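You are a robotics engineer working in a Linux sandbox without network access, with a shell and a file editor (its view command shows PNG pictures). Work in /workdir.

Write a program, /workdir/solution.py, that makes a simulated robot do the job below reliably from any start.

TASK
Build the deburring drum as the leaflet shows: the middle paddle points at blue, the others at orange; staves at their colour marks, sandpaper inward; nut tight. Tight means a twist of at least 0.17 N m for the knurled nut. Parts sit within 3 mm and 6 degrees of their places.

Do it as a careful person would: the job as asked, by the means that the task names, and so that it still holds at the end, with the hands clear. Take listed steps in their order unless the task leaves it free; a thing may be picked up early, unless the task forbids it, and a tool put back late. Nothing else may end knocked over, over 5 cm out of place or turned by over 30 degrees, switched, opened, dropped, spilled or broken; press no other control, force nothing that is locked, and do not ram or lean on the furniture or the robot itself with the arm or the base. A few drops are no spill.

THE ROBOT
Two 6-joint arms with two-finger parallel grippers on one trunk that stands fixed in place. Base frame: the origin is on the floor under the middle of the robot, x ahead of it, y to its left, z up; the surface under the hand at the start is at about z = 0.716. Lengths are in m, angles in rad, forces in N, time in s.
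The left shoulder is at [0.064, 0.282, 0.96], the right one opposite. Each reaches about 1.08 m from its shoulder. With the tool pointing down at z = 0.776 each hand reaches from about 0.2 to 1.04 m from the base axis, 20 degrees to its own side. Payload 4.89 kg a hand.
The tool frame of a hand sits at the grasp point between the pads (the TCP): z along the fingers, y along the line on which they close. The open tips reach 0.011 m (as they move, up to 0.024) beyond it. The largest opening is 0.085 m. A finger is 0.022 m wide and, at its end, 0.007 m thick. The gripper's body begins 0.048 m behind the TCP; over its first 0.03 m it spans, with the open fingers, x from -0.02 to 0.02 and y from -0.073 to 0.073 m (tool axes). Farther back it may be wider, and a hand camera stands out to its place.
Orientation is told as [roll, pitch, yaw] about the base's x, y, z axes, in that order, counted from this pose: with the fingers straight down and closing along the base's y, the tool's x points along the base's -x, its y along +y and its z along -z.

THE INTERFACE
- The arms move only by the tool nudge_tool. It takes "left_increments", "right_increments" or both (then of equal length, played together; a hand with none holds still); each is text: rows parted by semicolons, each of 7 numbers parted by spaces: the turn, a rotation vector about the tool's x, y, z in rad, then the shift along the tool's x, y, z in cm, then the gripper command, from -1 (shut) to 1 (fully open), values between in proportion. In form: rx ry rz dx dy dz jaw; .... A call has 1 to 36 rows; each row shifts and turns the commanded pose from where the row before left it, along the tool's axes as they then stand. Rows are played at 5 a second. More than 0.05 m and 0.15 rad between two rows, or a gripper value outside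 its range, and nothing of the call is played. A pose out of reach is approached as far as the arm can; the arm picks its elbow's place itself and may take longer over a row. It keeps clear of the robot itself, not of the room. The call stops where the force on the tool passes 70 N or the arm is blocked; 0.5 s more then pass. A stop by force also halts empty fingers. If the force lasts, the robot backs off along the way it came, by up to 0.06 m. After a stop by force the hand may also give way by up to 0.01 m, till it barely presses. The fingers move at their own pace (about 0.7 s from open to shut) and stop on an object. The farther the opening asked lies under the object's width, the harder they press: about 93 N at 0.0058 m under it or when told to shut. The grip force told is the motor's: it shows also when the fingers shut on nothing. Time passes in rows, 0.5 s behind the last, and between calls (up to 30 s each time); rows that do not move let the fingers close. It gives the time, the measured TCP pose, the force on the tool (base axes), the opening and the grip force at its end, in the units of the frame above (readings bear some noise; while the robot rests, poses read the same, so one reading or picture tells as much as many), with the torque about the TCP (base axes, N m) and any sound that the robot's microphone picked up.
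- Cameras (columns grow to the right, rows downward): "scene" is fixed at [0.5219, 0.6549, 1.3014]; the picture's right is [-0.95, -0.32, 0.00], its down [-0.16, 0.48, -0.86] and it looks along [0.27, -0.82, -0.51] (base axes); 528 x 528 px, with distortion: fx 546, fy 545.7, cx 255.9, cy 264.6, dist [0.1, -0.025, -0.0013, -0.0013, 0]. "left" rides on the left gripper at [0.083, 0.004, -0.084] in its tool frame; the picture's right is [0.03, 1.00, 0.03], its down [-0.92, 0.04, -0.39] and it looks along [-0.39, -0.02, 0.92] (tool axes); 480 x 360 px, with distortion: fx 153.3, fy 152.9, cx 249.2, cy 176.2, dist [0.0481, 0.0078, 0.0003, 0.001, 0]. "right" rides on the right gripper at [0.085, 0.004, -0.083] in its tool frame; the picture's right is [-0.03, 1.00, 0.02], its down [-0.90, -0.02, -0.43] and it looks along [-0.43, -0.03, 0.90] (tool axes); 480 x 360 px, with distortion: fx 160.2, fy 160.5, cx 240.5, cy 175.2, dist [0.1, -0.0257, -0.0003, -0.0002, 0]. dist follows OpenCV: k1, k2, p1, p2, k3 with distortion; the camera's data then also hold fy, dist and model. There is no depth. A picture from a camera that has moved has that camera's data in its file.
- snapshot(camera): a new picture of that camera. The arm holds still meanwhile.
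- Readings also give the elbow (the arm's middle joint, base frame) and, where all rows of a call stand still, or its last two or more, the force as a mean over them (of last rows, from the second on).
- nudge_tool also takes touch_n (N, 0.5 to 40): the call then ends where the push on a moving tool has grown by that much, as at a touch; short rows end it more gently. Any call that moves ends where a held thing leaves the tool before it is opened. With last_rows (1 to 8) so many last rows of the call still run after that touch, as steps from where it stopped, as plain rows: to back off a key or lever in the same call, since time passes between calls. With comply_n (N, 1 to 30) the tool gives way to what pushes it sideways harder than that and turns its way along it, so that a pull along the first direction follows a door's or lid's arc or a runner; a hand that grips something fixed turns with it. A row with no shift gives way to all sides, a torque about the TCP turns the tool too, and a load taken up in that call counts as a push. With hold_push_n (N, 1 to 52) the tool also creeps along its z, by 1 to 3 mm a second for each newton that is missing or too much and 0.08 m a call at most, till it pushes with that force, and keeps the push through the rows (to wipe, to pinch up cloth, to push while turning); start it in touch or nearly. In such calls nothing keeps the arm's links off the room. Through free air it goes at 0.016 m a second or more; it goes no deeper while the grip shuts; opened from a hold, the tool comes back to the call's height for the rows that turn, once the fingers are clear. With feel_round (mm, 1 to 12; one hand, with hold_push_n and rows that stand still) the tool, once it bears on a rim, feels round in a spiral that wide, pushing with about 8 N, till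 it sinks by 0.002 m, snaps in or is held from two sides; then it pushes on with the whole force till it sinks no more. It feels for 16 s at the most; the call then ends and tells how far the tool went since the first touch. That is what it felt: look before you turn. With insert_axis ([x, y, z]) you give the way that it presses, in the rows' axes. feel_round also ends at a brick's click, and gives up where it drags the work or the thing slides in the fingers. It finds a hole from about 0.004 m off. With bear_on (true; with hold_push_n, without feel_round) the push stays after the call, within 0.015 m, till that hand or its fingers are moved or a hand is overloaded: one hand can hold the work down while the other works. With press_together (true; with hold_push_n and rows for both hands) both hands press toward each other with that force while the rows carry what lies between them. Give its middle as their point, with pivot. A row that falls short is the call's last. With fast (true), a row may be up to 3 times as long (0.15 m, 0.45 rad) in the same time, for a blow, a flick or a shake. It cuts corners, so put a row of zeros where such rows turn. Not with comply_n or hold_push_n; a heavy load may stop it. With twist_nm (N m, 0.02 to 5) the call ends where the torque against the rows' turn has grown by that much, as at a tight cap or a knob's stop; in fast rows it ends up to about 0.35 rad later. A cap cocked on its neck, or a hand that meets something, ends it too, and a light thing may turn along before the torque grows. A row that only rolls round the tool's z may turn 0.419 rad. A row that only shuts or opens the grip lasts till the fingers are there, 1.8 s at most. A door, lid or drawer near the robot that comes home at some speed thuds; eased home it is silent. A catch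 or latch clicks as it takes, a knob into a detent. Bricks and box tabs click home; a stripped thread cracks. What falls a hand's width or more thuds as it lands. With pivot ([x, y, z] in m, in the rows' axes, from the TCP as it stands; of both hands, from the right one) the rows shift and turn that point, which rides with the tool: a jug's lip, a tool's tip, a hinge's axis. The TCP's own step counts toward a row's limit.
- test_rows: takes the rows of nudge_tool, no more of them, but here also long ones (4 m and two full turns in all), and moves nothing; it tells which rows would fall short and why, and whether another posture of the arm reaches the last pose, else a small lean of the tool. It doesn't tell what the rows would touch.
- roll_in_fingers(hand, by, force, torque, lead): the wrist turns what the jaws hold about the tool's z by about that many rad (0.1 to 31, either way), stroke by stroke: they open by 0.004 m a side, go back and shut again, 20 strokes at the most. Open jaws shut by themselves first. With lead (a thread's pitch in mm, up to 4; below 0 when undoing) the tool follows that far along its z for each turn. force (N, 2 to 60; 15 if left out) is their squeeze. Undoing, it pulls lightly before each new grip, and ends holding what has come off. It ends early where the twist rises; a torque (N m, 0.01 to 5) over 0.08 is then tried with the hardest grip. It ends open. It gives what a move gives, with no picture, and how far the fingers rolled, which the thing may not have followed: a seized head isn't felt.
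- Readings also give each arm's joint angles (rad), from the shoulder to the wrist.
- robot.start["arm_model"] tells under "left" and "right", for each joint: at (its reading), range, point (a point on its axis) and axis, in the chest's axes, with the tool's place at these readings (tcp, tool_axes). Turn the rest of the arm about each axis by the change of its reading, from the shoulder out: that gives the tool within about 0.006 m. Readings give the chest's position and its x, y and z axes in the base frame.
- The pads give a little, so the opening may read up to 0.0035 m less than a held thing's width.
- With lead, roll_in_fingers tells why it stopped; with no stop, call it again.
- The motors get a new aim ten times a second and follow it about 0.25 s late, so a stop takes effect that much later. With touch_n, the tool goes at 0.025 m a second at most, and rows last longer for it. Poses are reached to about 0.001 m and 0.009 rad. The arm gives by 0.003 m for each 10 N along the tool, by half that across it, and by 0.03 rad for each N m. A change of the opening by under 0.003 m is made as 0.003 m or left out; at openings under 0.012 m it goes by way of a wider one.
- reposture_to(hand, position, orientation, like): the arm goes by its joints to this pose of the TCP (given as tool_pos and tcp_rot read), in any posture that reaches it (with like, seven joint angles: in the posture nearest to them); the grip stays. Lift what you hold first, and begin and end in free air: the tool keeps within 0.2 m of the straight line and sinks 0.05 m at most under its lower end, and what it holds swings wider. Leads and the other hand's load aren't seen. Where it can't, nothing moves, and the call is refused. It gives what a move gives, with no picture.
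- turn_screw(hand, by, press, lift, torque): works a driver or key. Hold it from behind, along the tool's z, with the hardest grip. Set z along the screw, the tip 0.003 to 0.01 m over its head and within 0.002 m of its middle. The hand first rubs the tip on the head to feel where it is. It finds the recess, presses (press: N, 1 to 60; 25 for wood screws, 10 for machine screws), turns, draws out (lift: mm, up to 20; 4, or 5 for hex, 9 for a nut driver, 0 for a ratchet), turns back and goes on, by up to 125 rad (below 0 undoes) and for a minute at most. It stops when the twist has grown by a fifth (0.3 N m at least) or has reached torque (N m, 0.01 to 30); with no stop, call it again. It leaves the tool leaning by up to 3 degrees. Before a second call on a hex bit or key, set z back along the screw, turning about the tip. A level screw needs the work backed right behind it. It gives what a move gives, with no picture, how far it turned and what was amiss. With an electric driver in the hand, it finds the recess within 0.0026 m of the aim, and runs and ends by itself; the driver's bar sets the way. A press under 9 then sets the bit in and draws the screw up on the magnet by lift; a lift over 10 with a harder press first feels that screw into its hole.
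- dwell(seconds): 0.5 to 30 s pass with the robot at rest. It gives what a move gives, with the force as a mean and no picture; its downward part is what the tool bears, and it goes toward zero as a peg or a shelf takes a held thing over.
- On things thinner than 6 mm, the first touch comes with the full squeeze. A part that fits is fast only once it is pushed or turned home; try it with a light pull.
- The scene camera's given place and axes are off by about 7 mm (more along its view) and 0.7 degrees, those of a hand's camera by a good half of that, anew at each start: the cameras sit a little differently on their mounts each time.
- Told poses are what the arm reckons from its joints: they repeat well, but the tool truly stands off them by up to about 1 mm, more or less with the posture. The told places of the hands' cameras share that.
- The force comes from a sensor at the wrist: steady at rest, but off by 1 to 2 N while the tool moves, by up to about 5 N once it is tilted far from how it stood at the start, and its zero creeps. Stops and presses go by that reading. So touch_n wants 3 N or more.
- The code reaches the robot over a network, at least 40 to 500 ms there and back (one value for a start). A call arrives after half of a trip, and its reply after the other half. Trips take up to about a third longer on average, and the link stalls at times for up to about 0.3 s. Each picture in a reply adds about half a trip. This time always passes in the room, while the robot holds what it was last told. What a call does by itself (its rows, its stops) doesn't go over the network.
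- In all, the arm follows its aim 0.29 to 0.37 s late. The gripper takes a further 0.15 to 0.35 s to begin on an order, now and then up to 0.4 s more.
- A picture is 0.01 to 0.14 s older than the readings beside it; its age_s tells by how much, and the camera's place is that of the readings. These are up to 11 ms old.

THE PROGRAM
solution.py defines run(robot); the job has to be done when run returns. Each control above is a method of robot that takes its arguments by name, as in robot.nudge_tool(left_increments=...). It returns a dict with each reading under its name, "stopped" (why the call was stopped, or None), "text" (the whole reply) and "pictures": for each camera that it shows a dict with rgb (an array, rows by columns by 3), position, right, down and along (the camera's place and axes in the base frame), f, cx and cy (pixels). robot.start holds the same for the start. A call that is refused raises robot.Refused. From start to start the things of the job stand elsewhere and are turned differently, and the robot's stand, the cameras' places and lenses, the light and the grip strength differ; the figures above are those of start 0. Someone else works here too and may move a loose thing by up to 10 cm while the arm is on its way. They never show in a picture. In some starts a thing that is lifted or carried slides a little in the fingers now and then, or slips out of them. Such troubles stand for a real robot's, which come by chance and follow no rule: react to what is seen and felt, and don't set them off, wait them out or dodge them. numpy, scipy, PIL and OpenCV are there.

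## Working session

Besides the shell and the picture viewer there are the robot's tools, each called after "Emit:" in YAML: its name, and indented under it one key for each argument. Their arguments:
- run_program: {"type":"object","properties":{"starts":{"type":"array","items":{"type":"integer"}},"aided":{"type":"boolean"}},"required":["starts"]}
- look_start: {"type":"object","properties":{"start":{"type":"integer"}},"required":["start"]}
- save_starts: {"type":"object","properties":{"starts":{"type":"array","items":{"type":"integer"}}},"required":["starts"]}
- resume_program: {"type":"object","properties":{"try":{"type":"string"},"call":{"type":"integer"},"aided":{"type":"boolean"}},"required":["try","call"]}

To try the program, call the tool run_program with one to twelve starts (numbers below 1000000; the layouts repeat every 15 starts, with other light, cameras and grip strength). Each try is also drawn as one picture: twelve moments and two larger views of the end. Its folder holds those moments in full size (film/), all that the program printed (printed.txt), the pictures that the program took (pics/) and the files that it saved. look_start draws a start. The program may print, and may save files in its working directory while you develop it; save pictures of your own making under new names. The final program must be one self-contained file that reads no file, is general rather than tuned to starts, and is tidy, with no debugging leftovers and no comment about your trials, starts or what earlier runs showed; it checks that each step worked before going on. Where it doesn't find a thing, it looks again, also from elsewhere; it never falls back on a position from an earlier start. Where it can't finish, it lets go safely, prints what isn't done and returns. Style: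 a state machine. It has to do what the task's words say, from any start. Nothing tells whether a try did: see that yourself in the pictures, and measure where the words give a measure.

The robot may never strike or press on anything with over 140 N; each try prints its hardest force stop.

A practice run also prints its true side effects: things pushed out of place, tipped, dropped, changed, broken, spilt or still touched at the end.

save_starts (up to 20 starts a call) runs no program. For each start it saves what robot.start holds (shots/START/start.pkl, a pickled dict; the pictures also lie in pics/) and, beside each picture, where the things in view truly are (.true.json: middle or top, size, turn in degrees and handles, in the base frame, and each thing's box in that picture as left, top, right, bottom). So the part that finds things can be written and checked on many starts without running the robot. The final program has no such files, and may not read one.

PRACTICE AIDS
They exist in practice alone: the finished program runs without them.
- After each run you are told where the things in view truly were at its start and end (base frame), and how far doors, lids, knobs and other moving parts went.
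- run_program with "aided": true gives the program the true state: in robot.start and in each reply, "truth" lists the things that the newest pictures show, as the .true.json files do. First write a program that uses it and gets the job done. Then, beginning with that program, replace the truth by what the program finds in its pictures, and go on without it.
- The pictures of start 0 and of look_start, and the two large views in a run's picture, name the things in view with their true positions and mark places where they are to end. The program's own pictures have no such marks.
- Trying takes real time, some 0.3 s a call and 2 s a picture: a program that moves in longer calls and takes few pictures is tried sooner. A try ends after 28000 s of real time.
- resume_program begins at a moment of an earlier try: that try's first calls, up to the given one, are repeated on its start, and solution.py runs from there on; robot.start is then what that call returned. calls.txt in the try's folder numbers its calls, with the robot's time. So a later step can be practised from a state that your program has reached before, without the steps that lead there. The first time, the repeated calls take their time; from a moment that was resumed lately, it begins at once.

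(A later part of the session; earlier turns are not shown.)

```bash
cd /workdir && ls && wc -l src/*.py && cat build.sh && cat src/a_geom.py src/b_hand.py src/c_view.py
```

```text
build.sh
dev
pics
runs
shots
showtruth.py
solution.py
src
start0
summ.py
v
  160 src/a_geom.py
   47 src/b_hand.py
  105 src/c_view.py
  177 src/d_shapes.py
  229 src/e_vision.py
   88 src/f_terrain.py
  213 src/g_arm.py
  182 src/h_bench.py
  261 src/i_plan.py
  428 src/j_job.py
 1890 total
#!/bin/bash
# ./build.sh dev -> with recorder; ./build.sh -> final
cd /workdir
if [ "$1" = dev ]; then cat src/*.py dev/rec.py > solution.py; else cat src/*.py | grep -v '#DBG' > solution.py; fi
python -m py_compile solution.py && rm -rf __pycache__ && wc -l solution.py
"""Builds the deburring drum with two arms and their hand cameras.

Lengths are in metres unless a name says mm; a pose is a 4 x 4 matrix in the base frame.
"""
import copy
import dataclasses
import enum
import functools
import itertools

import cv2
import numpy as np
from scipy.optimize import linear_sum_assignment
from scipy.spatial.transform import Rotation, Slerp

MM = 0.001
DEG = np.pi / 180
UP = np.array([0.0, 0.0, 1.0])
SIDES = ("left", "right")


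class Trouble(Exception):
    """A step did not work; the state machine looks again and retries."""


# ---------------------------------------------------------------- geometry

def pose(rotation=np.eye(3), position=(0, 0, 0)):
    rotation, position = np.asarray(rotation, float), np.asarray(position, float)
    out = np.zeros(np.broadcast_shapes(rotation.shape[:-2], position.shape[:-1]) + (4, 4))
    out[..., :3, :3], out[..., :3, 3], out[..., 3, 3] = rotation, position, 1
    return out


def vector(x=0.0, y=0.0, z=0.0):
    return np.stack(np.broadcast_arrays(x, y, z), -1).astype(float)


def shift(x=0.0, y=0.0, z=0.0):
    return pose(position=vector(x, y, z))


def turn(x=0.0, y=0.0, z=0.0):
    """The pose that turns by this rotation vector."""
    v = vector(x, y, z)
    return pose(Rotation.from_rotvec(v.reshape(-1, 3)).as_matrix().reshape(v.shape[:-1] + (3, 3)))


def inverse(p):
    back = np.swapaxes(p[..., :3, :3], -1, -2)
    return pose(back, -(back @ p[..., :3, 3:])[..., 0])


def spun(p, yaw):
    """A pose turned about the upright through its origin."""
    return shift(*p[:3, 3]) @ turn(z=yaw) @ pose(p[:3, :3])


def carry(p, points):
    """Points given in the frame of pose p, in the frame that p is given in."""
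    return points @ np.swapaxes(p[..., :3, :3], -1, -2) + p[..., None, :3, 3]


def rotvec(p):
    return Rotation.from_matrix(p[..., :3, :3]).as_rotvec()


def length(v):
    return np.linalg.norm(v, axis=-1)


def unit(v):
    return v / np.maximum(length(v), 1e-12)[..., None]


def dot(a, b):
    return (a * b).sum(-1)


def wrap(angle, period=2 * np.pi):
    return (angle + period / 2) % period - period / 2


def yaw_of(p):
    return np.arctan2(p[..., 1, 0], p[..., 0, 0])


def grid(*axes):
    """Every combination of the values on the axes, as one flat array for each axis."""
    return [a.ravel() for a in np.meshgrid(*axes, indexing="ij")]


FINGERS_DOWN = turn(y=np.pi)


def leaning(yaw, lean):
    """A hand with level jaws; a lean above 0 tips it over toward `yaw` with the camera on top."""
    return turn(z=yaw) @ turn(y=lean) @ FINGERS_DOWN


# -------------------------------------------------------------- kinematics

class Linkage:
    """Closed-form kinematics of one arm in the posture family that it starts in.

    A posture is (heading, radius and height of the wrist, pitch, swing, roll).
    """

    def __init__(self, start, side):
        model = start["arm_model"][side]
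        points, axes = np.array(model["point"]), np.array(model["axis"])
        self.root = np.array(start["chest position"]) + points[0] @ np.array(start["chest axes"])
        self.span = length(np.cross(points[[3, 4]] - points[[1, 3]], axes[1])).sum()
        self.offset = (points[5] - points[0]) @ axes[1]
        self.neck = abs((points[6] - points[5]) @ axes[5])
        self.hand = abs((model["tcp"] - points[5]) @ axes[6])
        self.most_roll = model["range"][6][1]

    @staticmethod
    def _plane(heading):
        return vector(np.cos(heading), np.sin(heading)), vector(-np.sin(heading), np.cos(heading))

    def posture(self, tool):
        x, y, z = tool[..., :3, 0], tool[..., :3, 1], tool[..., :3, 2]
        centre = tool[..., :3, 3] - self.hand * z - self.root
        skew = np.arcsin(np.clip(self.offset / length(centre[..., :2]), -1, 1))
        heading = np.arctan2(centre[..., 1], centre[..., 0]) - skew
        out, across = self._plane(heading)
        neck = unit(np.cross(z, across))
        wrist = centre - self.neck * neck
        return np.stack([heading, dot(wrist, out), wrist[..., 2],
                         np.arctan2(neck[..., 2], dot(neck, out)),
                         np.arcsin(np.clip(dot(z, across), -1, 1)),
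                         np.arctan2(-dot(y, neck), -dot(x, neck))], -1)

    def _wrist(self, posture):
        heading, radius, height, pitch = np.moveaxis(posture[..., :4, None], -2, 0)
        out, across = self._plane(heading[..., 0])
        wrist = self.root + radius * out + self.offset * across + height * UP
        return wrist, np.cos(pitch) * out + np.sin(pitch) * UP, across

    def tool(self, posture):
        wrist, neck, across = self._wrist(posture)
        swing, roll = posture[..., 4:5], posture[..., 5:6]
        z = np.cos(swing) * np.cross(across, neck) + np.sin(swing) * across
        x = np.sin(roll) * np.cross(z, neck) - np.cos(roll) * neck
        return pose(np.stack([x, np.cross(z, x), z], -1), wrist + self.neck * neck + self.hand * z)

    def knuckles(self, posture):
        """Middles of the round housings of the wrist joints."""
        wrist, neck, across = self._wrist(posture)
        return np.stack([wrist + self.neck * neck, wrist, wrist - self.offset / 2 * across,
                         wrist - self.offset * across], -2)

    def slack(self, posture):
        """How far the arm is from being stretched out; below 0 where the posture won't do."""
        slack = self.span - 0.006 - np.hypot(posture[..., 1], posture[..., 2])
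        fine = ((posture[..., 1] > 0.25) & (posture[..., 3] > -0.9) & (posture[..., 3] < 1.5)
                & (abs(posture[..., 4]) < 1.15) & (abs(posture[..., 5]) < self.most_roll - 0.08))
        return np.where(fine, slack, -1.0)


# ---------------------------------------------------------------- the hand

WIDEST = 0.085
HALF_PAD = 0.011


def fingertip(gap):
    """How far the fingertips reach beyond the TCP at this opening."""
    return np.sqrt(0.0575 ** 2 - (gap / 2 - 0.0055) ** 2) - 0.033


def loft(*sections):
    """The corners of a block through two sections (z, x from, x to, y from, y to), in mm."""
    return MM * np.array([[[(x, y, z) for y in ys] for x in (x0, x1)] for z, x0, x1, *ys in sections])


def finger_blocks(gap):
    """Fingers, their links and the palm as blocks in the tool frame."""
    tip, half = fingertip(gap) / MM, gap / 2 / MM
    finger = [loft((tip, -11, 11, half, half + 7.5), (tip - 38, -11, 11, half, half + 13)),
              loft((tip - 35, -14, 14, half, half + 26), (-62, -14, 14, 25, 64 + half / 4)),
              loft((tip - 39, -19.5, 19.5, half, half + 14), (-62, -19.5, 19.5, 6, 22 + half / 3))]
    palm = loft((-48, -20, 20, -30, 30), (-78, -20, 20, -62, 62))
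    return finger + [block * (1, -1, 1) for block in finger] + [palm]


def block_skin(block, spacing=0.007):
    """Points all over the surface of a block."""
    counts = [int(length(np.diff(block, axis=a)).max() / spacing) + 2 for a in range(3)]
    share = np.stack(grid(*(np.linspace(0, 1, n) for n in counts)))
    share = share[:, ((share == 0) | (share == 1)).any(0)]
    return np.einsum("in,jn,kn,ijkc->nc", *np.stack([1 - share, share], 1), block)


def hand_skin(gap, lens):
    """Points all over the hand and its camera, in the tool frame."""
    x, y, z = lens / MM
    blocks = finger_blocks(gap) + [
        loft((-78, -20, 20, -42, 42), (-102, -32, 32, -38, 38)),
        loft((-82, -58, -36, -20, 20), (-121, -58, -36, -20, 20)),
        loft((z + 4, -12 + x, 17 + x, y - 16, y + 16), (z - 30, x - 10, x + 23, y - 16, y + 16)),
        loft((z - 10, x - 12, x, -4, 4), (-121, 30, 45, -4, 4))]
    angle, back = grid(np.arange(0, 360, 12) * DEG, np.arange(0.102, 0.24, 0.012))
    barrel = vector(0.04 * np.cos(angle), 0.04 * np.sin(angle), -back)
    return np.vstack([block_skin(block) for block in blocks] + [barrel])


# ---------------------------------------------------------------- pictures

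TOLD_HEIGHT = 0.716
BENCH_AHEAD = vector(*grid(np.arange(0.66, 1.0, 0.01), np.arange(-0.7, 0.7, 0.01)), TOLD_HEIGHT)


class Camera:
    """What is known of one hand camera: its place on the hand and the error in that place."""

    def __init__(self, picture, tool):
        self.mount = inverse(tool) @ self.told_pose(picture)
        self.error, self.bloom = np.eye(4), 0.0

    @staticmethod
    def told_pose(picture):
        axes = np.transpose([picture["right"], picture["down"], picture["along"]])
        return pose(Rotation.from_matrix(axes).as_matrix(), picture["position"])


class View:
    """One picture of a hand camera; `sag` is how far the arm stood off its told pose."""

    def __init__(self, picture, camera, gap):
        self.camera, self.told = camera, camera.told_pose(picture)
        self.tool, self.sag = self.told @ inverse(camera.mount), np.eye(4)
        self.focal = np.array([picture["f"], picture.get("fy", picture["f"])])
        self.middle = np.array([picture["cx"], picture["cy"]])
        self.distortion = np.array(picture.get("dist", np.zeros(5)), float)
        self.rgb = cv2.GaussianBlur(np.asarray(picture["rgb"], np.float32), (0, 0), 0.5)
        self.free = np.ones(self.rgb.shape[:2], np.float32)
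        self.free = self.behind([carry(self.tool, block) for block in finger_blocks(gap)]).free

    @property
    def pose(self):
        return self.told @ self.camera.error @ self.sag

    @property
    def eye(self):
        return self.pose[:3, 3]

    def moved(self, motion):
        """What the camera's place would be after this motion of the hand."""
        view = copy.copy(self)
        view.told, view.tool = motion @ self.told, motion @ self.tool
        return view

    def behind(self, bodies):
        """The view without what these convex bodies cover."""
        view, clear = copy.copy(self), np.ones_like(self.free)
        for body in bodies:
            self.paint(clear, body, 0)
        view.free = self.free * cv2.erode(clear, np.ones((5, 5)), borderValue=0)
        return view

    def project(self, points):
        """Pixels of points; those far out of view land far outside the picture."""
        where = self.pose
        local = (points - where[:3, 3]) @ where[:3, :3]
        x, y = np.moveaxis(local[..., :2] / np.maximum(local[..., 2:], MM), -1, 0)
        k1, k2, p1, p2, k3 = self.distortion
        r2 = np.minimum(x * x + y * y, 3.2)
        radial = 1 + r2 * (k1 + r2 * (k2 + r2 * k3)) + 2 * np.clip(p1 * y + p2 * x, -0.1, 0.1)
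        return np.stack([x * radial + p2 * r2, y * radial + p1 * r2], -1) * self.focal + self.middle

    def paint(self, canvas, points, value):
        """Fills the outline of a convex body into a picture-sized canvas."""
        pixels = np.clip(self.project(points.reshape(-1, 3)), -3000, 3000)
        cv2.fillConvexPoly(canvas, cv2.convexHull(np.round(pixels).astype(np.int32)), value)

    def slopes(self):
        return [cv2.Scharr(self.rgb, -1, dx, 1 - dx, scale=1 / 32) for dx in (1, 0)]

    def colours(self):
        """For each colour name, how much each pixel has it, judged against the green bench top."""
        red, green, blue = cv2.split(np.log(cv2.GaussianBlur(self.rgb, (0, 0), 0.6) + 8))
        measures = np.dstack([red - green, blue - green, green])
        pixels = self.project(BENCH_AHEAD[length(BENCH_AHEAD - self.eye) < 0.6])
        ahead = np.vstack([sample(measures, pixels)[sample(self.free, pixels) > 0.9], (-0.2, -0.05, 4.9)])
        greenness = -ahead[:, 0] - ahead[:, 1]
        typical = np.median(ahead[greenness >= np.percentile(greenness, 80) - 0.08], 0)
        warm, cool, shade = cv2.split((measures - typical).astype(np.float32))
        around = np.log(cv2.medianBlur(self.rgb[..., 1].astype(np.uint8), 13) + np.float32(8))
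        bench = (ramp(np.hypot(warm, cool), 0.13, 0.09) * ramp(warm + cool, 0.13, 0.07) * ramp(shade, -0.9, -0.6)
                 * ramp(self.rgb.max(2), 240, 225) * ramp(abs(green - around), 0.2, 0.1))
        dull = ramp(np.hypot(warm - 0.14, cool - 0.05), 0.3, 0.22) * (1 - bench)
        reddish, bluish = ramp(warm, 0.27, 0.4), ramp(cool - warm, 0.17, 0.3) * ramp(cool, 0.1, 0.2)
        return {"bench": bench, "other": 1 - bench, "grey": dull,
                "cream": dull * ramp(shade, 0.05, 0.2), "dark": dull * ramp(shade, 0.35, 0.15),
                "red": reddish, "stave": np.maximum(reddish, bluish)}


def ramp(value, zero, one):
    return np.clip((value - zero) / (one - zero), 0, 1)


def sample(image, pixels, how=cv2.INTER_LINEAR):
    """Values of an image at pixels in an array of any shape; 0 outside the image."""
    flat = pixels.reshape(-1, 2).astype(np.float32)
    rows = np.resize(flat, (len(flat) // 256 + 1, 256, 2))
    values = cv2.remap(image, rows, None, how).reshape((-1,) + image.shape[2:])
    return values[:len(flat)].reshape(pixels.shape[:-1] + image.shape[2:])
```

```bash
cd /workdir && cat src/d_shapes.py src/e_vision.py
```

```text
# --------------------------------------- the parts, in mm at their middle size

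def regular(radius, corners=28):
    """A regular outline with a flat toward +x at this distance from the middle."""
    angle = (np.arange(corners) + 0.5) * 2 * np.pi / corners
    return radius / np.cos(np.pi / corners) * vector(np.cos(angle), np.sin(angle))


def oblong(x0, x1, y0, y1):
    return vector([x0, x1, x1, x0], [y0, y0, y1, y1])


def around(outline, times):
    return list(carry(turn(z=np.arange(times) * 2 * np.pi / times), outline))


def ring_area(inner, outer, z):
    points = oblong_area(-outer, outer, -outer, outer, z)
    return points[(length(points[:, :2]) >= inner) & (length(points[:, :2]) <= outer)]


def oblong_area(x0, x1, y0, y1, z):
    return vector(*grid(np.linspace(x0, x1, int(x1 - x0) // 2 + 1), np.linspace(y0, y1, int(y1 - y0) // 2 + 1)), z)


def frame_area(half_x, half_y, width):
    points = oblong_area(-half_x - width, half_x + width, -half_y - width, half_y + width, 0)
    return points[(abs(points[:, 0]) > half_x) | (abs(points[:, 1]) > half_y)]


def edge_samples(start, end, faces, spans, sign):
    """Samples along an edge: point, direction, both faces' normals and spans, and contrast."""
    count = max(1, round(length(end - start) / (5 if length(end - start) > 25 else 3.5)))
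    return [[MM * (start + (k + 0.5) / count * (end - start)), unit(end - start), *faces,
             *(MM * np.array(spans)), (sign, 0, 0)] for k in range(count)]


def line_drawing(outline, sign):
    """The edges of a flat mark or a hole; sign is 1 where the inside is brighter, -1 where darker."""
    normal = unit(np.cross(outline[1] - outline[0], outline[2] - outline[1]))
    return [row for a, b in zip(outline, np.roll(outline, -1, 0))
            for row in edge_samples(a, b, (normal, normal), (unit(np.cross(normal, b - a)),) * 2, sign)]


class Prism:
    """An upright convex prism; `bright` says that its top is brighter than what lies around it."""

    def __init__(self, outline, foot, top, bright=False):
        self.corners = MM * np.vstack([outline + foot * UP, outline + top * UP])
        sides = np.roll(outline, -1, 0) - outline
        normals = unit(np.cross(sides, UP))
        self.normals = np.vstack([normals, UP, -UP])
        self.limits = MM * np.r_[dot(normals, outline), top, -foot]
        rise, self.edges = (top - foot) * UP, []
        for k, (corner, side, normal) in enumerate(zip(outline + foot * UP, sides, normals)):
            across = -np.ptp(outline @ normal) * normal
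            self.edges += edge_samples(corner + rise, corner + rise + side, (UP, normal), (across, -rise), bright)
            if not bright:
                self.edges += edge_samples(corner, corner + side, (-UP, normal), (across, rise), 0)
            if len(outline) == 4:
                self.edges += edge_samples(corner, corner + rise, (normal, normals[k - 1]), (side, -sides[k - 1]), 0)


class Kind:
    """The shape and the looks of a kind of part.

    `zones` are areas with the colour that they show when the part rests on the bench;
    `folds` is how many turns about its z leave it the same, and `flips` whether it is the same upside down;
    `play` is how far it can turn by itself in the fingers or on the spindle, in degrees.
    """

    def __init__(self, name, prisms, marks, zones, folds, flips=False, play=0):
        self.name, self.prisms, self.folds = name, prisms, folds
        self.zones = [(colour, MM * points) for colour, points in zones]
        drawn = [row for outline, sign in marks for row in line_drawing(outline, sign)]
        self.edges = np.array([row for prism in prisms for row in prism.edges] + drawn, float)
        self.corners = np.vstack([prism.corners for prism in prisms])
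        self.radius = length(self.corners[:, :2]).max()
        self.symmetries = turn(z=np.arange(folds) * 2 * np.pi / folds)
        if flips:
            upside_down = shift(z=self.corners[:, 2].max()) @ turn(y=np.pi)
            self.symmetries = np.concatenate([self.symmetries, upside_down @ self.symmetries])
        self.slips = np.arange(-play, play + 1, 2) * DEG
        self.trial_yaws = [0] if folds == ROUND else np.linspace(-28, 28, 5 + int(self.radius / 0.006)) * DEG


ROUND = 24
SLOT_RADIUS, SLOT_FLOOR, PLATE_TOP, HEX_TOP, SPINDLE_TOP = 45.75, 5, 20, 134, 154.3
RACK_SLOTS = shift(*grid([-38.1 * MM, 38.1 * MM], [-52.2 * MM, 0, 52.2 * MM]), SLOT_FLOOR * MM)
MARK_AREA = MM * oblong_area(55.4, 55.4, -6, 6, PLATE_TOP)
STAVE_STRIPS = [MM * vector(np.arange(-14, 15, 2), 3, z) for z in (79.5, 59)]

PLATE = Kind("plate", [Prism(regular(61.2, 36), 0, PLATE_TOP, True)], [], [], ROUND)
BASE = Kind(
    "base", PLATE.prisms + [Prism(regular(6, 6), PLATE_TOP, HEX_TOP + 1), Prism(regular(4, 8), HEX_TOP, SPINDLE_TOP)],
    [(outline + PLATE_TOP * UP, -1)
     for outline in around(oblong(42.0, 49.7, -22.7, 22.7), 6) + around(oblong(52.65, 58.1, -9.25, 9.25), 6)],
    [("cream", ring_area(12, 38, 20)), ("other", ring_area(40, 57, 20)), ("bench", ring_area(68, 80, 5))], 6)
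PADDLE = Kind(
    "paddle", [Prism(regular(12.4, 18), 0, 21)] + [Prism(o, 0, 10.3) for o in around(oblong(11, 35.1, -1.7, 1.7), 3)],
    [(regular(7.3, 6) + 21 * UP, -1)],
    [("dark", ring_area(5, 11, 17)), ("other", np.vstack(around(oblong_area(18, 33, 0, 0, 6), 3))),
     ("bench", ring_area(20, 44, 3))], 3, play=16)
DISC = Kind(
    "end disc", [Prism(regular(61.2, 36), 0, 13, True), Prism(regular(14.4, 6), 13, 27.4)],
    [(regular(6.65, 6) + 27.4 * UP, -1)],
    [("cream", ring_area(20, 38, 13)), ("cream", ring_area(42, 52, 13)), ("bench", ring_area(68, 80, 3))], 6)
BEARING = Kind(
    "bearing", [Prism(regular(15.8), 0, 9)],
    [(regular(13.45) + 9 * UP, -1), (regular(9.9, 20) + 9 * UP, 1), (regular(7.4, 16) + 9 * UP, -1)],
    [("grey", ring_area(8, 14, 8)), ("bench", ring_area(19, 28, 3))], ROUND)
PULLEY = Kind(
    "pulley", [Prism(regular(25.5), 0, 16)], [(regular(7.2, 6) + 16 * UP, -1)],
    [("red", ring_area(10, 17, 15)), ("red", ring_area(18, 23, 15)), ("bench", ring_area(30, 38, 5))],
    6, play=6)
NUT = Kind(
    "nut", [Prism(regular(14.7), 0, 14.8)], [(regular(4.4, 12) + 14.8 * UP, -1)],
    [("dark", ring_area(6, 13, 13)), ("bench", ring_area(19, 30, 5))], ROUND)
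STAVE = Kind(
    "stave", [Prism(oblong(-21.4, 21.4, -2.85, 2.85), 0, 88)], [], [], 1, True)
RACK = Kind(
    "rack", [Prism(oblong(-70, 70, -70, 70), 0, 20)], [],
    [("stave", np.vstack(carry(RACK_SLOTS, MM * oblong_area(-18, 18, 0, 0, 80))) / MM),
     ("other", oblong_area(-66, 66, -66, 66, 20)), ("bench", frame_area(78, 78, 12))], 2)


class Thing:
    """A part where it is believed to be: by itself, or seated in the rack or on the base."""

    def __init__(self, kind, where, size, colour=None, holder=None):
        self.kind, self.size, self.colour = kind, size, colour
        self.holder, self.local = holder, where

    def __str__(self):
        return f"{self.colour} {self.kind.name}" if self.colour else self.kind.name

    @property
    def pose(self):
        return self.local if self.holder is None else self.holder.seat(self.local)

    @property
    def position(self):
        return self.pose[:3, 3]

    @property
    def symmetries(self):
        return self.scaled(self.kind.symmetries)

    def scaled(self, local):
        return pose(local[..., :3, :3], self.size * local[..., :3, 3])

    def seat(self, local):
        """A pose given on this thing at its middle size, in the base frame."""
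        return self.pose @ self.scaled(local)

    def put(self, where, holder=None):
        self.local, self.holder = where, holder

    def points(self, local):
        return carry(self.pose, self.size * local)

    def bodies(self):
        return [self.points(prism.corners) for prism in self.kind.prisms]

    def hides(self, points, eye):
        """Which of the points this thing hides from the eye."""
        local = carry(inverse(self.pose), np.vstack([points, eye])) / self.size
        points, way = local[:-1], local[-1] - local[:-1]
        hidden = np.zeros(len(points), bool)
        for prism in self.kind.prisms:
            rate = way @ prism.normals.T
            reach = (prism.limits - 0.3 * MM - points @ prism.normals.T) / np.where(rate == 0, 1e-12, rate)
            enters, leaves = np.where(rate < 0, reach, 0).max(1), np.where(rate >= 0, reach, 1).min(1)
            hidden |= enters < leaves
        return hidden


# ------------------------------------------------- fitting parts to pictures

def in_sight(view, points, things):
    seen = sample(view.free, view.project(points)) > 0.9
    for thing in things:
        if seen.any():
            seen[seen] = ~thing.hides(points[seen], view.eye)
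    return seen


class Outline:
    """Those edges of some things that a view should show, past all things in `scene`."""

    def __init__(self, view, things, scene):
        edges = np.vstack([thing.size * thing.kind.edges[:, :6] @ thing.pose[:3, :3].T for thing in things])
        points = np.vstack([thing.points(thing.kind.edges[:, 0]) for thing in things])
        sign = np.concatenate([thing.kind.edges[:, 6, 0] for thing in things])
        self.lead, self.view = things[0], view
        pixels = view.project(points)
        normal = unit(view.project(points + 1e-4 * edges[:, 1]) - pixels) @ [[0, 1], [-1, 0]]
        widths = dot(view.project(points[:, None] + edges[:, 4:6]) - pixels[:, None], normal[:, None])
        facing = dot(edges[:, 2:4], unit(view.eye - points)[:, None])
        drawn = dot(edges[:, 2], edges[:, 3]) > 0.5
        crease = (facing > 0).all(1) & ~drawn & (sign == 0)
        keep = np.where(drawn | (sign != 0), facing[:, 0] > 0.2, (facing > 0).any(1))
        keep &= ~crease | (abs(widths).min(1) > 3)
        keep[keep] = in_sight(view, points[keep], things + [other for other in scene if other not in things])
        self.points, self.pixels, self.normal = points[keep], pixels[keep], normal[keep]
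        self.local = carry(inverse(self.lead.pose), self.points) / self.lead.size
        self.sign, self.crease = (sign * np.sign(widths[:, 0]))[keep], crease[keep]

    def contrast(self, pixels, how=cv2.INTER_LINEAR):
        """How strongly the picture steps across each edge at these pixels, and which way."""
        slopes = [sample(image, pixels, how) for image in self.view.slopes]
        x, y = self.normal.T[..., None]
        across, along = slopes[0] * x + slopes[1] * y, slopes[0] * y - slopes[1] * x
        rising = np.sign(across.sum(-1))
        return np.maximum(length(across) - 0.5 * length(along), 0) * (rising * self.sign >= 0), rising

    def scores(self, offsets):
        """How well the outline fits when the things are shifted by each of the offsets."""
        strength, _ = self.contrast(self.view.project(self.points + offsets[:, None]))
        return (np.sqrt(np.minimum(strength / 60, 1)) - 0.3) @ np.where(self.crease, 0.3, 1)

    def match(self, reach):
        """Finds each edge in the picture within `reach` pixels of where it is expected."""
        steps = np.linspace(-reach - 0.5, reach + 0.5, int(8 * reach) + 5)
        strength, rising = self.contrast(self.pixels + steps[:, None, None] * self.normal, cv2.INTER_CUBIC)
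        before, here, after = strength[:-2], strength[1:-1], strength[2:]
        peaks = here * ((here >= before) & (here > after))
        best = (peaks / (1 + (steps[1:-1, None] / reach) ** 2)).argmax(0), np.arange(len(self.points))
        between = (after - before)[best] / np.maximum((4 * here - 2 * after - 2 * before)[best], 1e-6)
        self.miss = steps[1:-1][best[0]] + np.clip(between, -0.5, 0.5) * (steps[1] - steps[0])
        self.found = self.pixels + self.miss[:, None] * self.normal
        self.clarity, self.rising = ramp(peaks[best], 3, 16), rising[1:-1][best]
        return self

    def equations(self, spread):
        """Misses in pixels, their weights, and how a shift of each point would change them."""
        self.points = self.lead.points(self.local)
        pixels = self.view.project(self.points)
        miss = dot(self.found - pixels, self.normal) - self.view.camera.bloom * self.rising
        slope = dot(self.view.project(self.points[:, None] + 1e-5 * np.eye(3)) - pixels[:, None],
                    self.normal[:, None]) / 1e-5
        return miss, 4 * self.clarity * np.where(self.crease, 0.5, 1) / (1 + (miss / spread) ** 2), slope

    def leverage(self, slope, frame):
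        """How the misses change with shifts along and turns about the axes of a frame."""
        return np.c_[slope @ frame[:3, :3], np.cross(self.points - frame[:3, 3], slope) @ frame[:3, :3]]


def support(outlines):
    """The share of the expected edges that the pictures show; it is low where few were expected."""
    there = np.concatenate([((o.clarity > 0.25) & (abs(o.miss) < 1.0))[~o.crease] for o in outlines])
    return there.sum() / (len(there) + 4)


class Estimate:
    """Least squares over named groups of unknowns, each with a spread that it is expected within."""

    def __init__(self, spreads):
        ends = np.cumsum([len(spread) for spread in spreads.values()])
        self.columns = {name: np.arange(end - len(spreads[name]), end) for name, end in zip(spreads, ends)}
        self.prior = 1 / np.maximum(np.concatenate(list(spreads.values())), 1e-6) ** 2
        self.values = np.zeros(len(self.prior))

    def __getitem__(self, name):
        return self.values[self.columns[name]]

    def motion(self, name):
        return shift(*self[name][:3]) @ turn(*self[name][3:6])

    def improve(self, equations):
        matrix, pull = np.diag(self.prior), -self.prior * self.values
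        for miss, weight, terms in equations:
            columns = np.concatenate([self.columns[name] for name in terms])
            slopes = np.column_stack(list(terms.values()))
            matrix[np.ix_(columns, columns)] += slopes.T * weight @ slopes
            pull[columns] += slopes.T @ (weight * miss)
        self.values += np.linalg.solve(matrix, pull)


def nearby(radius):
    """Level offsets up to this size."""
    steps = np.linspace(-radius, radius, 2 * int(radius / (1.2 * MM)) + 1)
    return vector(*grid(steps, steps))


def sweep(views, group, scene, offsets, yaws=(0.0,)):
    """Shifts and turns a thing, with what it holds, to where its edges fit best."""
    thing, start, best = group[0], group[0].local, -np.inf
    for yaw in yaws:
        thing.local = spun(start, yaw)
        scores = sum(Outline(view, group, scene).scores(offsets) for view in views)
        if scores.max() > best:
            best, where = scores.max(), shift(*offsets[scores.argmax()]) @ thing.local
    thing.local = where
    return best


ON_THE_BENCH = (5 * MM, 5 * MM, 0.3 * MM, 0, 0, 10 * DEG)


def refine(views, group, scene, spread=ON_THE_BENCH, frame=None, reaches=(2, 1.5, 1, 1)):
    """Fits a thing, with what it holds, to the edges in the views and returns their support.

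    `spread` says how far it may be off along and about the axes of `frame`.
    """
    thing, start = group[0], group[0].local
    frame = shift(*thing.position) if frame is None else frame
    estimate = Estimate({"move": spread, "bloom": [0.3]})
    for reach in reaches:
        outlines, equations = [Outline(view, group, scene).match(reach) for view in views], []
        for outline in outlines:
            miss, weight, slope = outline.equations(0.7 * reach)
            equations.append((miss - estimate["bloom"] * outline.rising, weight,
                              {"move": outline.leverage(slope, frame), "bloom": outline.rising}))
        estimate.improve(equations)
        thing.local = frame @ estimate.motion("move") @ inverse(frame) @ start
    return support(outlines)


def outline_of_base(view, base):
    """Matches the base in one view by itself, while the camera, the size and the height are in doubt."""
    plates = [Thing(PLATE, base.pose, base.size * factor) for factor in np.linspace(0.88, 1.12, 11)]
    plate = max(plates, key=lambda plate: sweep([view], [plate], [], nearby(0.028)))
    trial = Thing(BASE, plate.pose, plate.size)
    sweep([view], [trial], [], nearby(0.0012), np.arange(-30, 30, 4) * DEG)
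    share = refine([view], [trial], [], (5 * MM, 5 * MM, 10 * MM, 0.4 * DEG, 0.4 * DEG, 10 * DEG))
    outline = Outline(view, [trial], []).match(1)
    return share * (len(outline.points) > 120), outline


class Calibration:
    """Fits the cameras' errors, the bench's height, the parts' size and their places together."""

    def __init__(self, views, things):
        self.views, self.things = views, things
        self.places = {thing: thing.pose for thing in things if thing.holder is None}
        self.cameras, self.size = {view.camera: view.camera.bloom for view in views}, things[0].size
        self.estimate = Estimate({
            "height": [0.03], "size": [0.08],
            **{camera: [3 * MM] * 3 + [0.35 * DEG] * 3 + [0.3] for camera in self.cameras},
            **{view: [0.3 * MM] * 3 + [0.03 * DEG] * 3 for view in views},
            **{thing: [0.02, 0.02, 0.3] for thing in self.places}})
        for name, error in [(c, c.error) for c in self.cameras] + [(view, view.sag) for view in views]:
            self.estimate.values[self.estimate.columns[name][:6]] = np.r_[error[:3, 3], rotvec(error)]

    def improve(self, outlines, spread):
        estimate, equations = self.estimate, []
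        for outline in outlines:
            view, thing = outline.view, outline.lead
            miss, weight, slope = outline.equations(spread)
            by_view, by_thing = -outline.leverage(slope, view.pose), outline.leverage(slope, shift(*thing.position))
            equations.append((miss, weight, {
                "height": slope[:, 2], "size": dot(slope, outline.points - thing.position) / thing.size,
                view.camera: np.c_[by_view, outline.rising], view: by_view, thing: by_thing[:, [0, 1, 5]]}))
        estimate.improve(equations)
        for camera, bloom in self.cameras.items():
            camera.error, camera.bloom = estimate.motion(camera), bloom + estimate[camera][6]
        for view in self.views:
            view.sag = estimate.motion(view)
        for thing in self.things:
            thing.size = self.size + estimate["size"][0]
        for thing, place in self.places.items():
            thing.put(shift(*estimate[thing][:2], *estimate["height"]) @ spun(place, estimate[thing][2]))


class TopView:
    """The colours of several views, laid over each other as seen from above."""

    CELL = 0.003

    def __init__(self, views, bench_height):
        self.views, self.ground = views, map_points(self.CELL) + bench_height * UP
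        self.layer = functools.cache(self._layer)

    def _layer(self, colour, height):
        points, total, weights = self.ground[::4, ::4] + height * UP + (1.5 * self.CELL, 1.5 * self.CELL, 0), 0, 1e-3
        size = self.ground.shape[1::-1]
        for view in self.views:
            way = view.eye - points
            pixels = cv2.resize(view.project(points).astype(np.float32), size)
            weight = cv2.resize((way[..., 2] ** 2 / length(way) ** 5).astype(np.float32), size)
            weight *= cv2.remap(view.free, pixels, None, cv2.INTER_LINEAR)
            total = total + weight * cv2.remap(view.colours[colour], pixels, None, cv2.INTER_LINEAR)
            weights = weights + weight
        return total / weights

    def sightings(self, zones, size, yaws, most):
        """The likeliest poses for a thing with these zones, each with a score up to 1."""
        best, best_yaw = np.zeros((2,) + self.ground.shape[:2])
        for yaw in yaws:
            score = 1
            for colour, points in zones:
                cells = np.round(carry(turn(z=yaw), size * points)[:, :2] / self.CELL).astype(int)
                reach = abs(cells).max()
                kernel = np.zeros((2 * reach + 1,) * 2, np.float32)
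                np.add.at(kernel, tuple((cells + reach).T), 1 / len(cells))
                score = score * cv2.filter2D(self.layer(colour, round(size * points[0, 2], 3)), -1, kernel)
            best_yaw[score > best], best = yaw, np.maximum(score, best)
        found = []
        while len(found) < most and best.max() > 0.05:
            cell = np.unravel_index(best.argmax(), best.shape)
            found.append((best[cell], shift(*self.ground[cell]) @ turn(z=best_yaw[cell])))
            best[length(self.ground - self.ground[cell]) < length(zones[0][1][:, :2]).max() + 0.012] = 0
        return found
```

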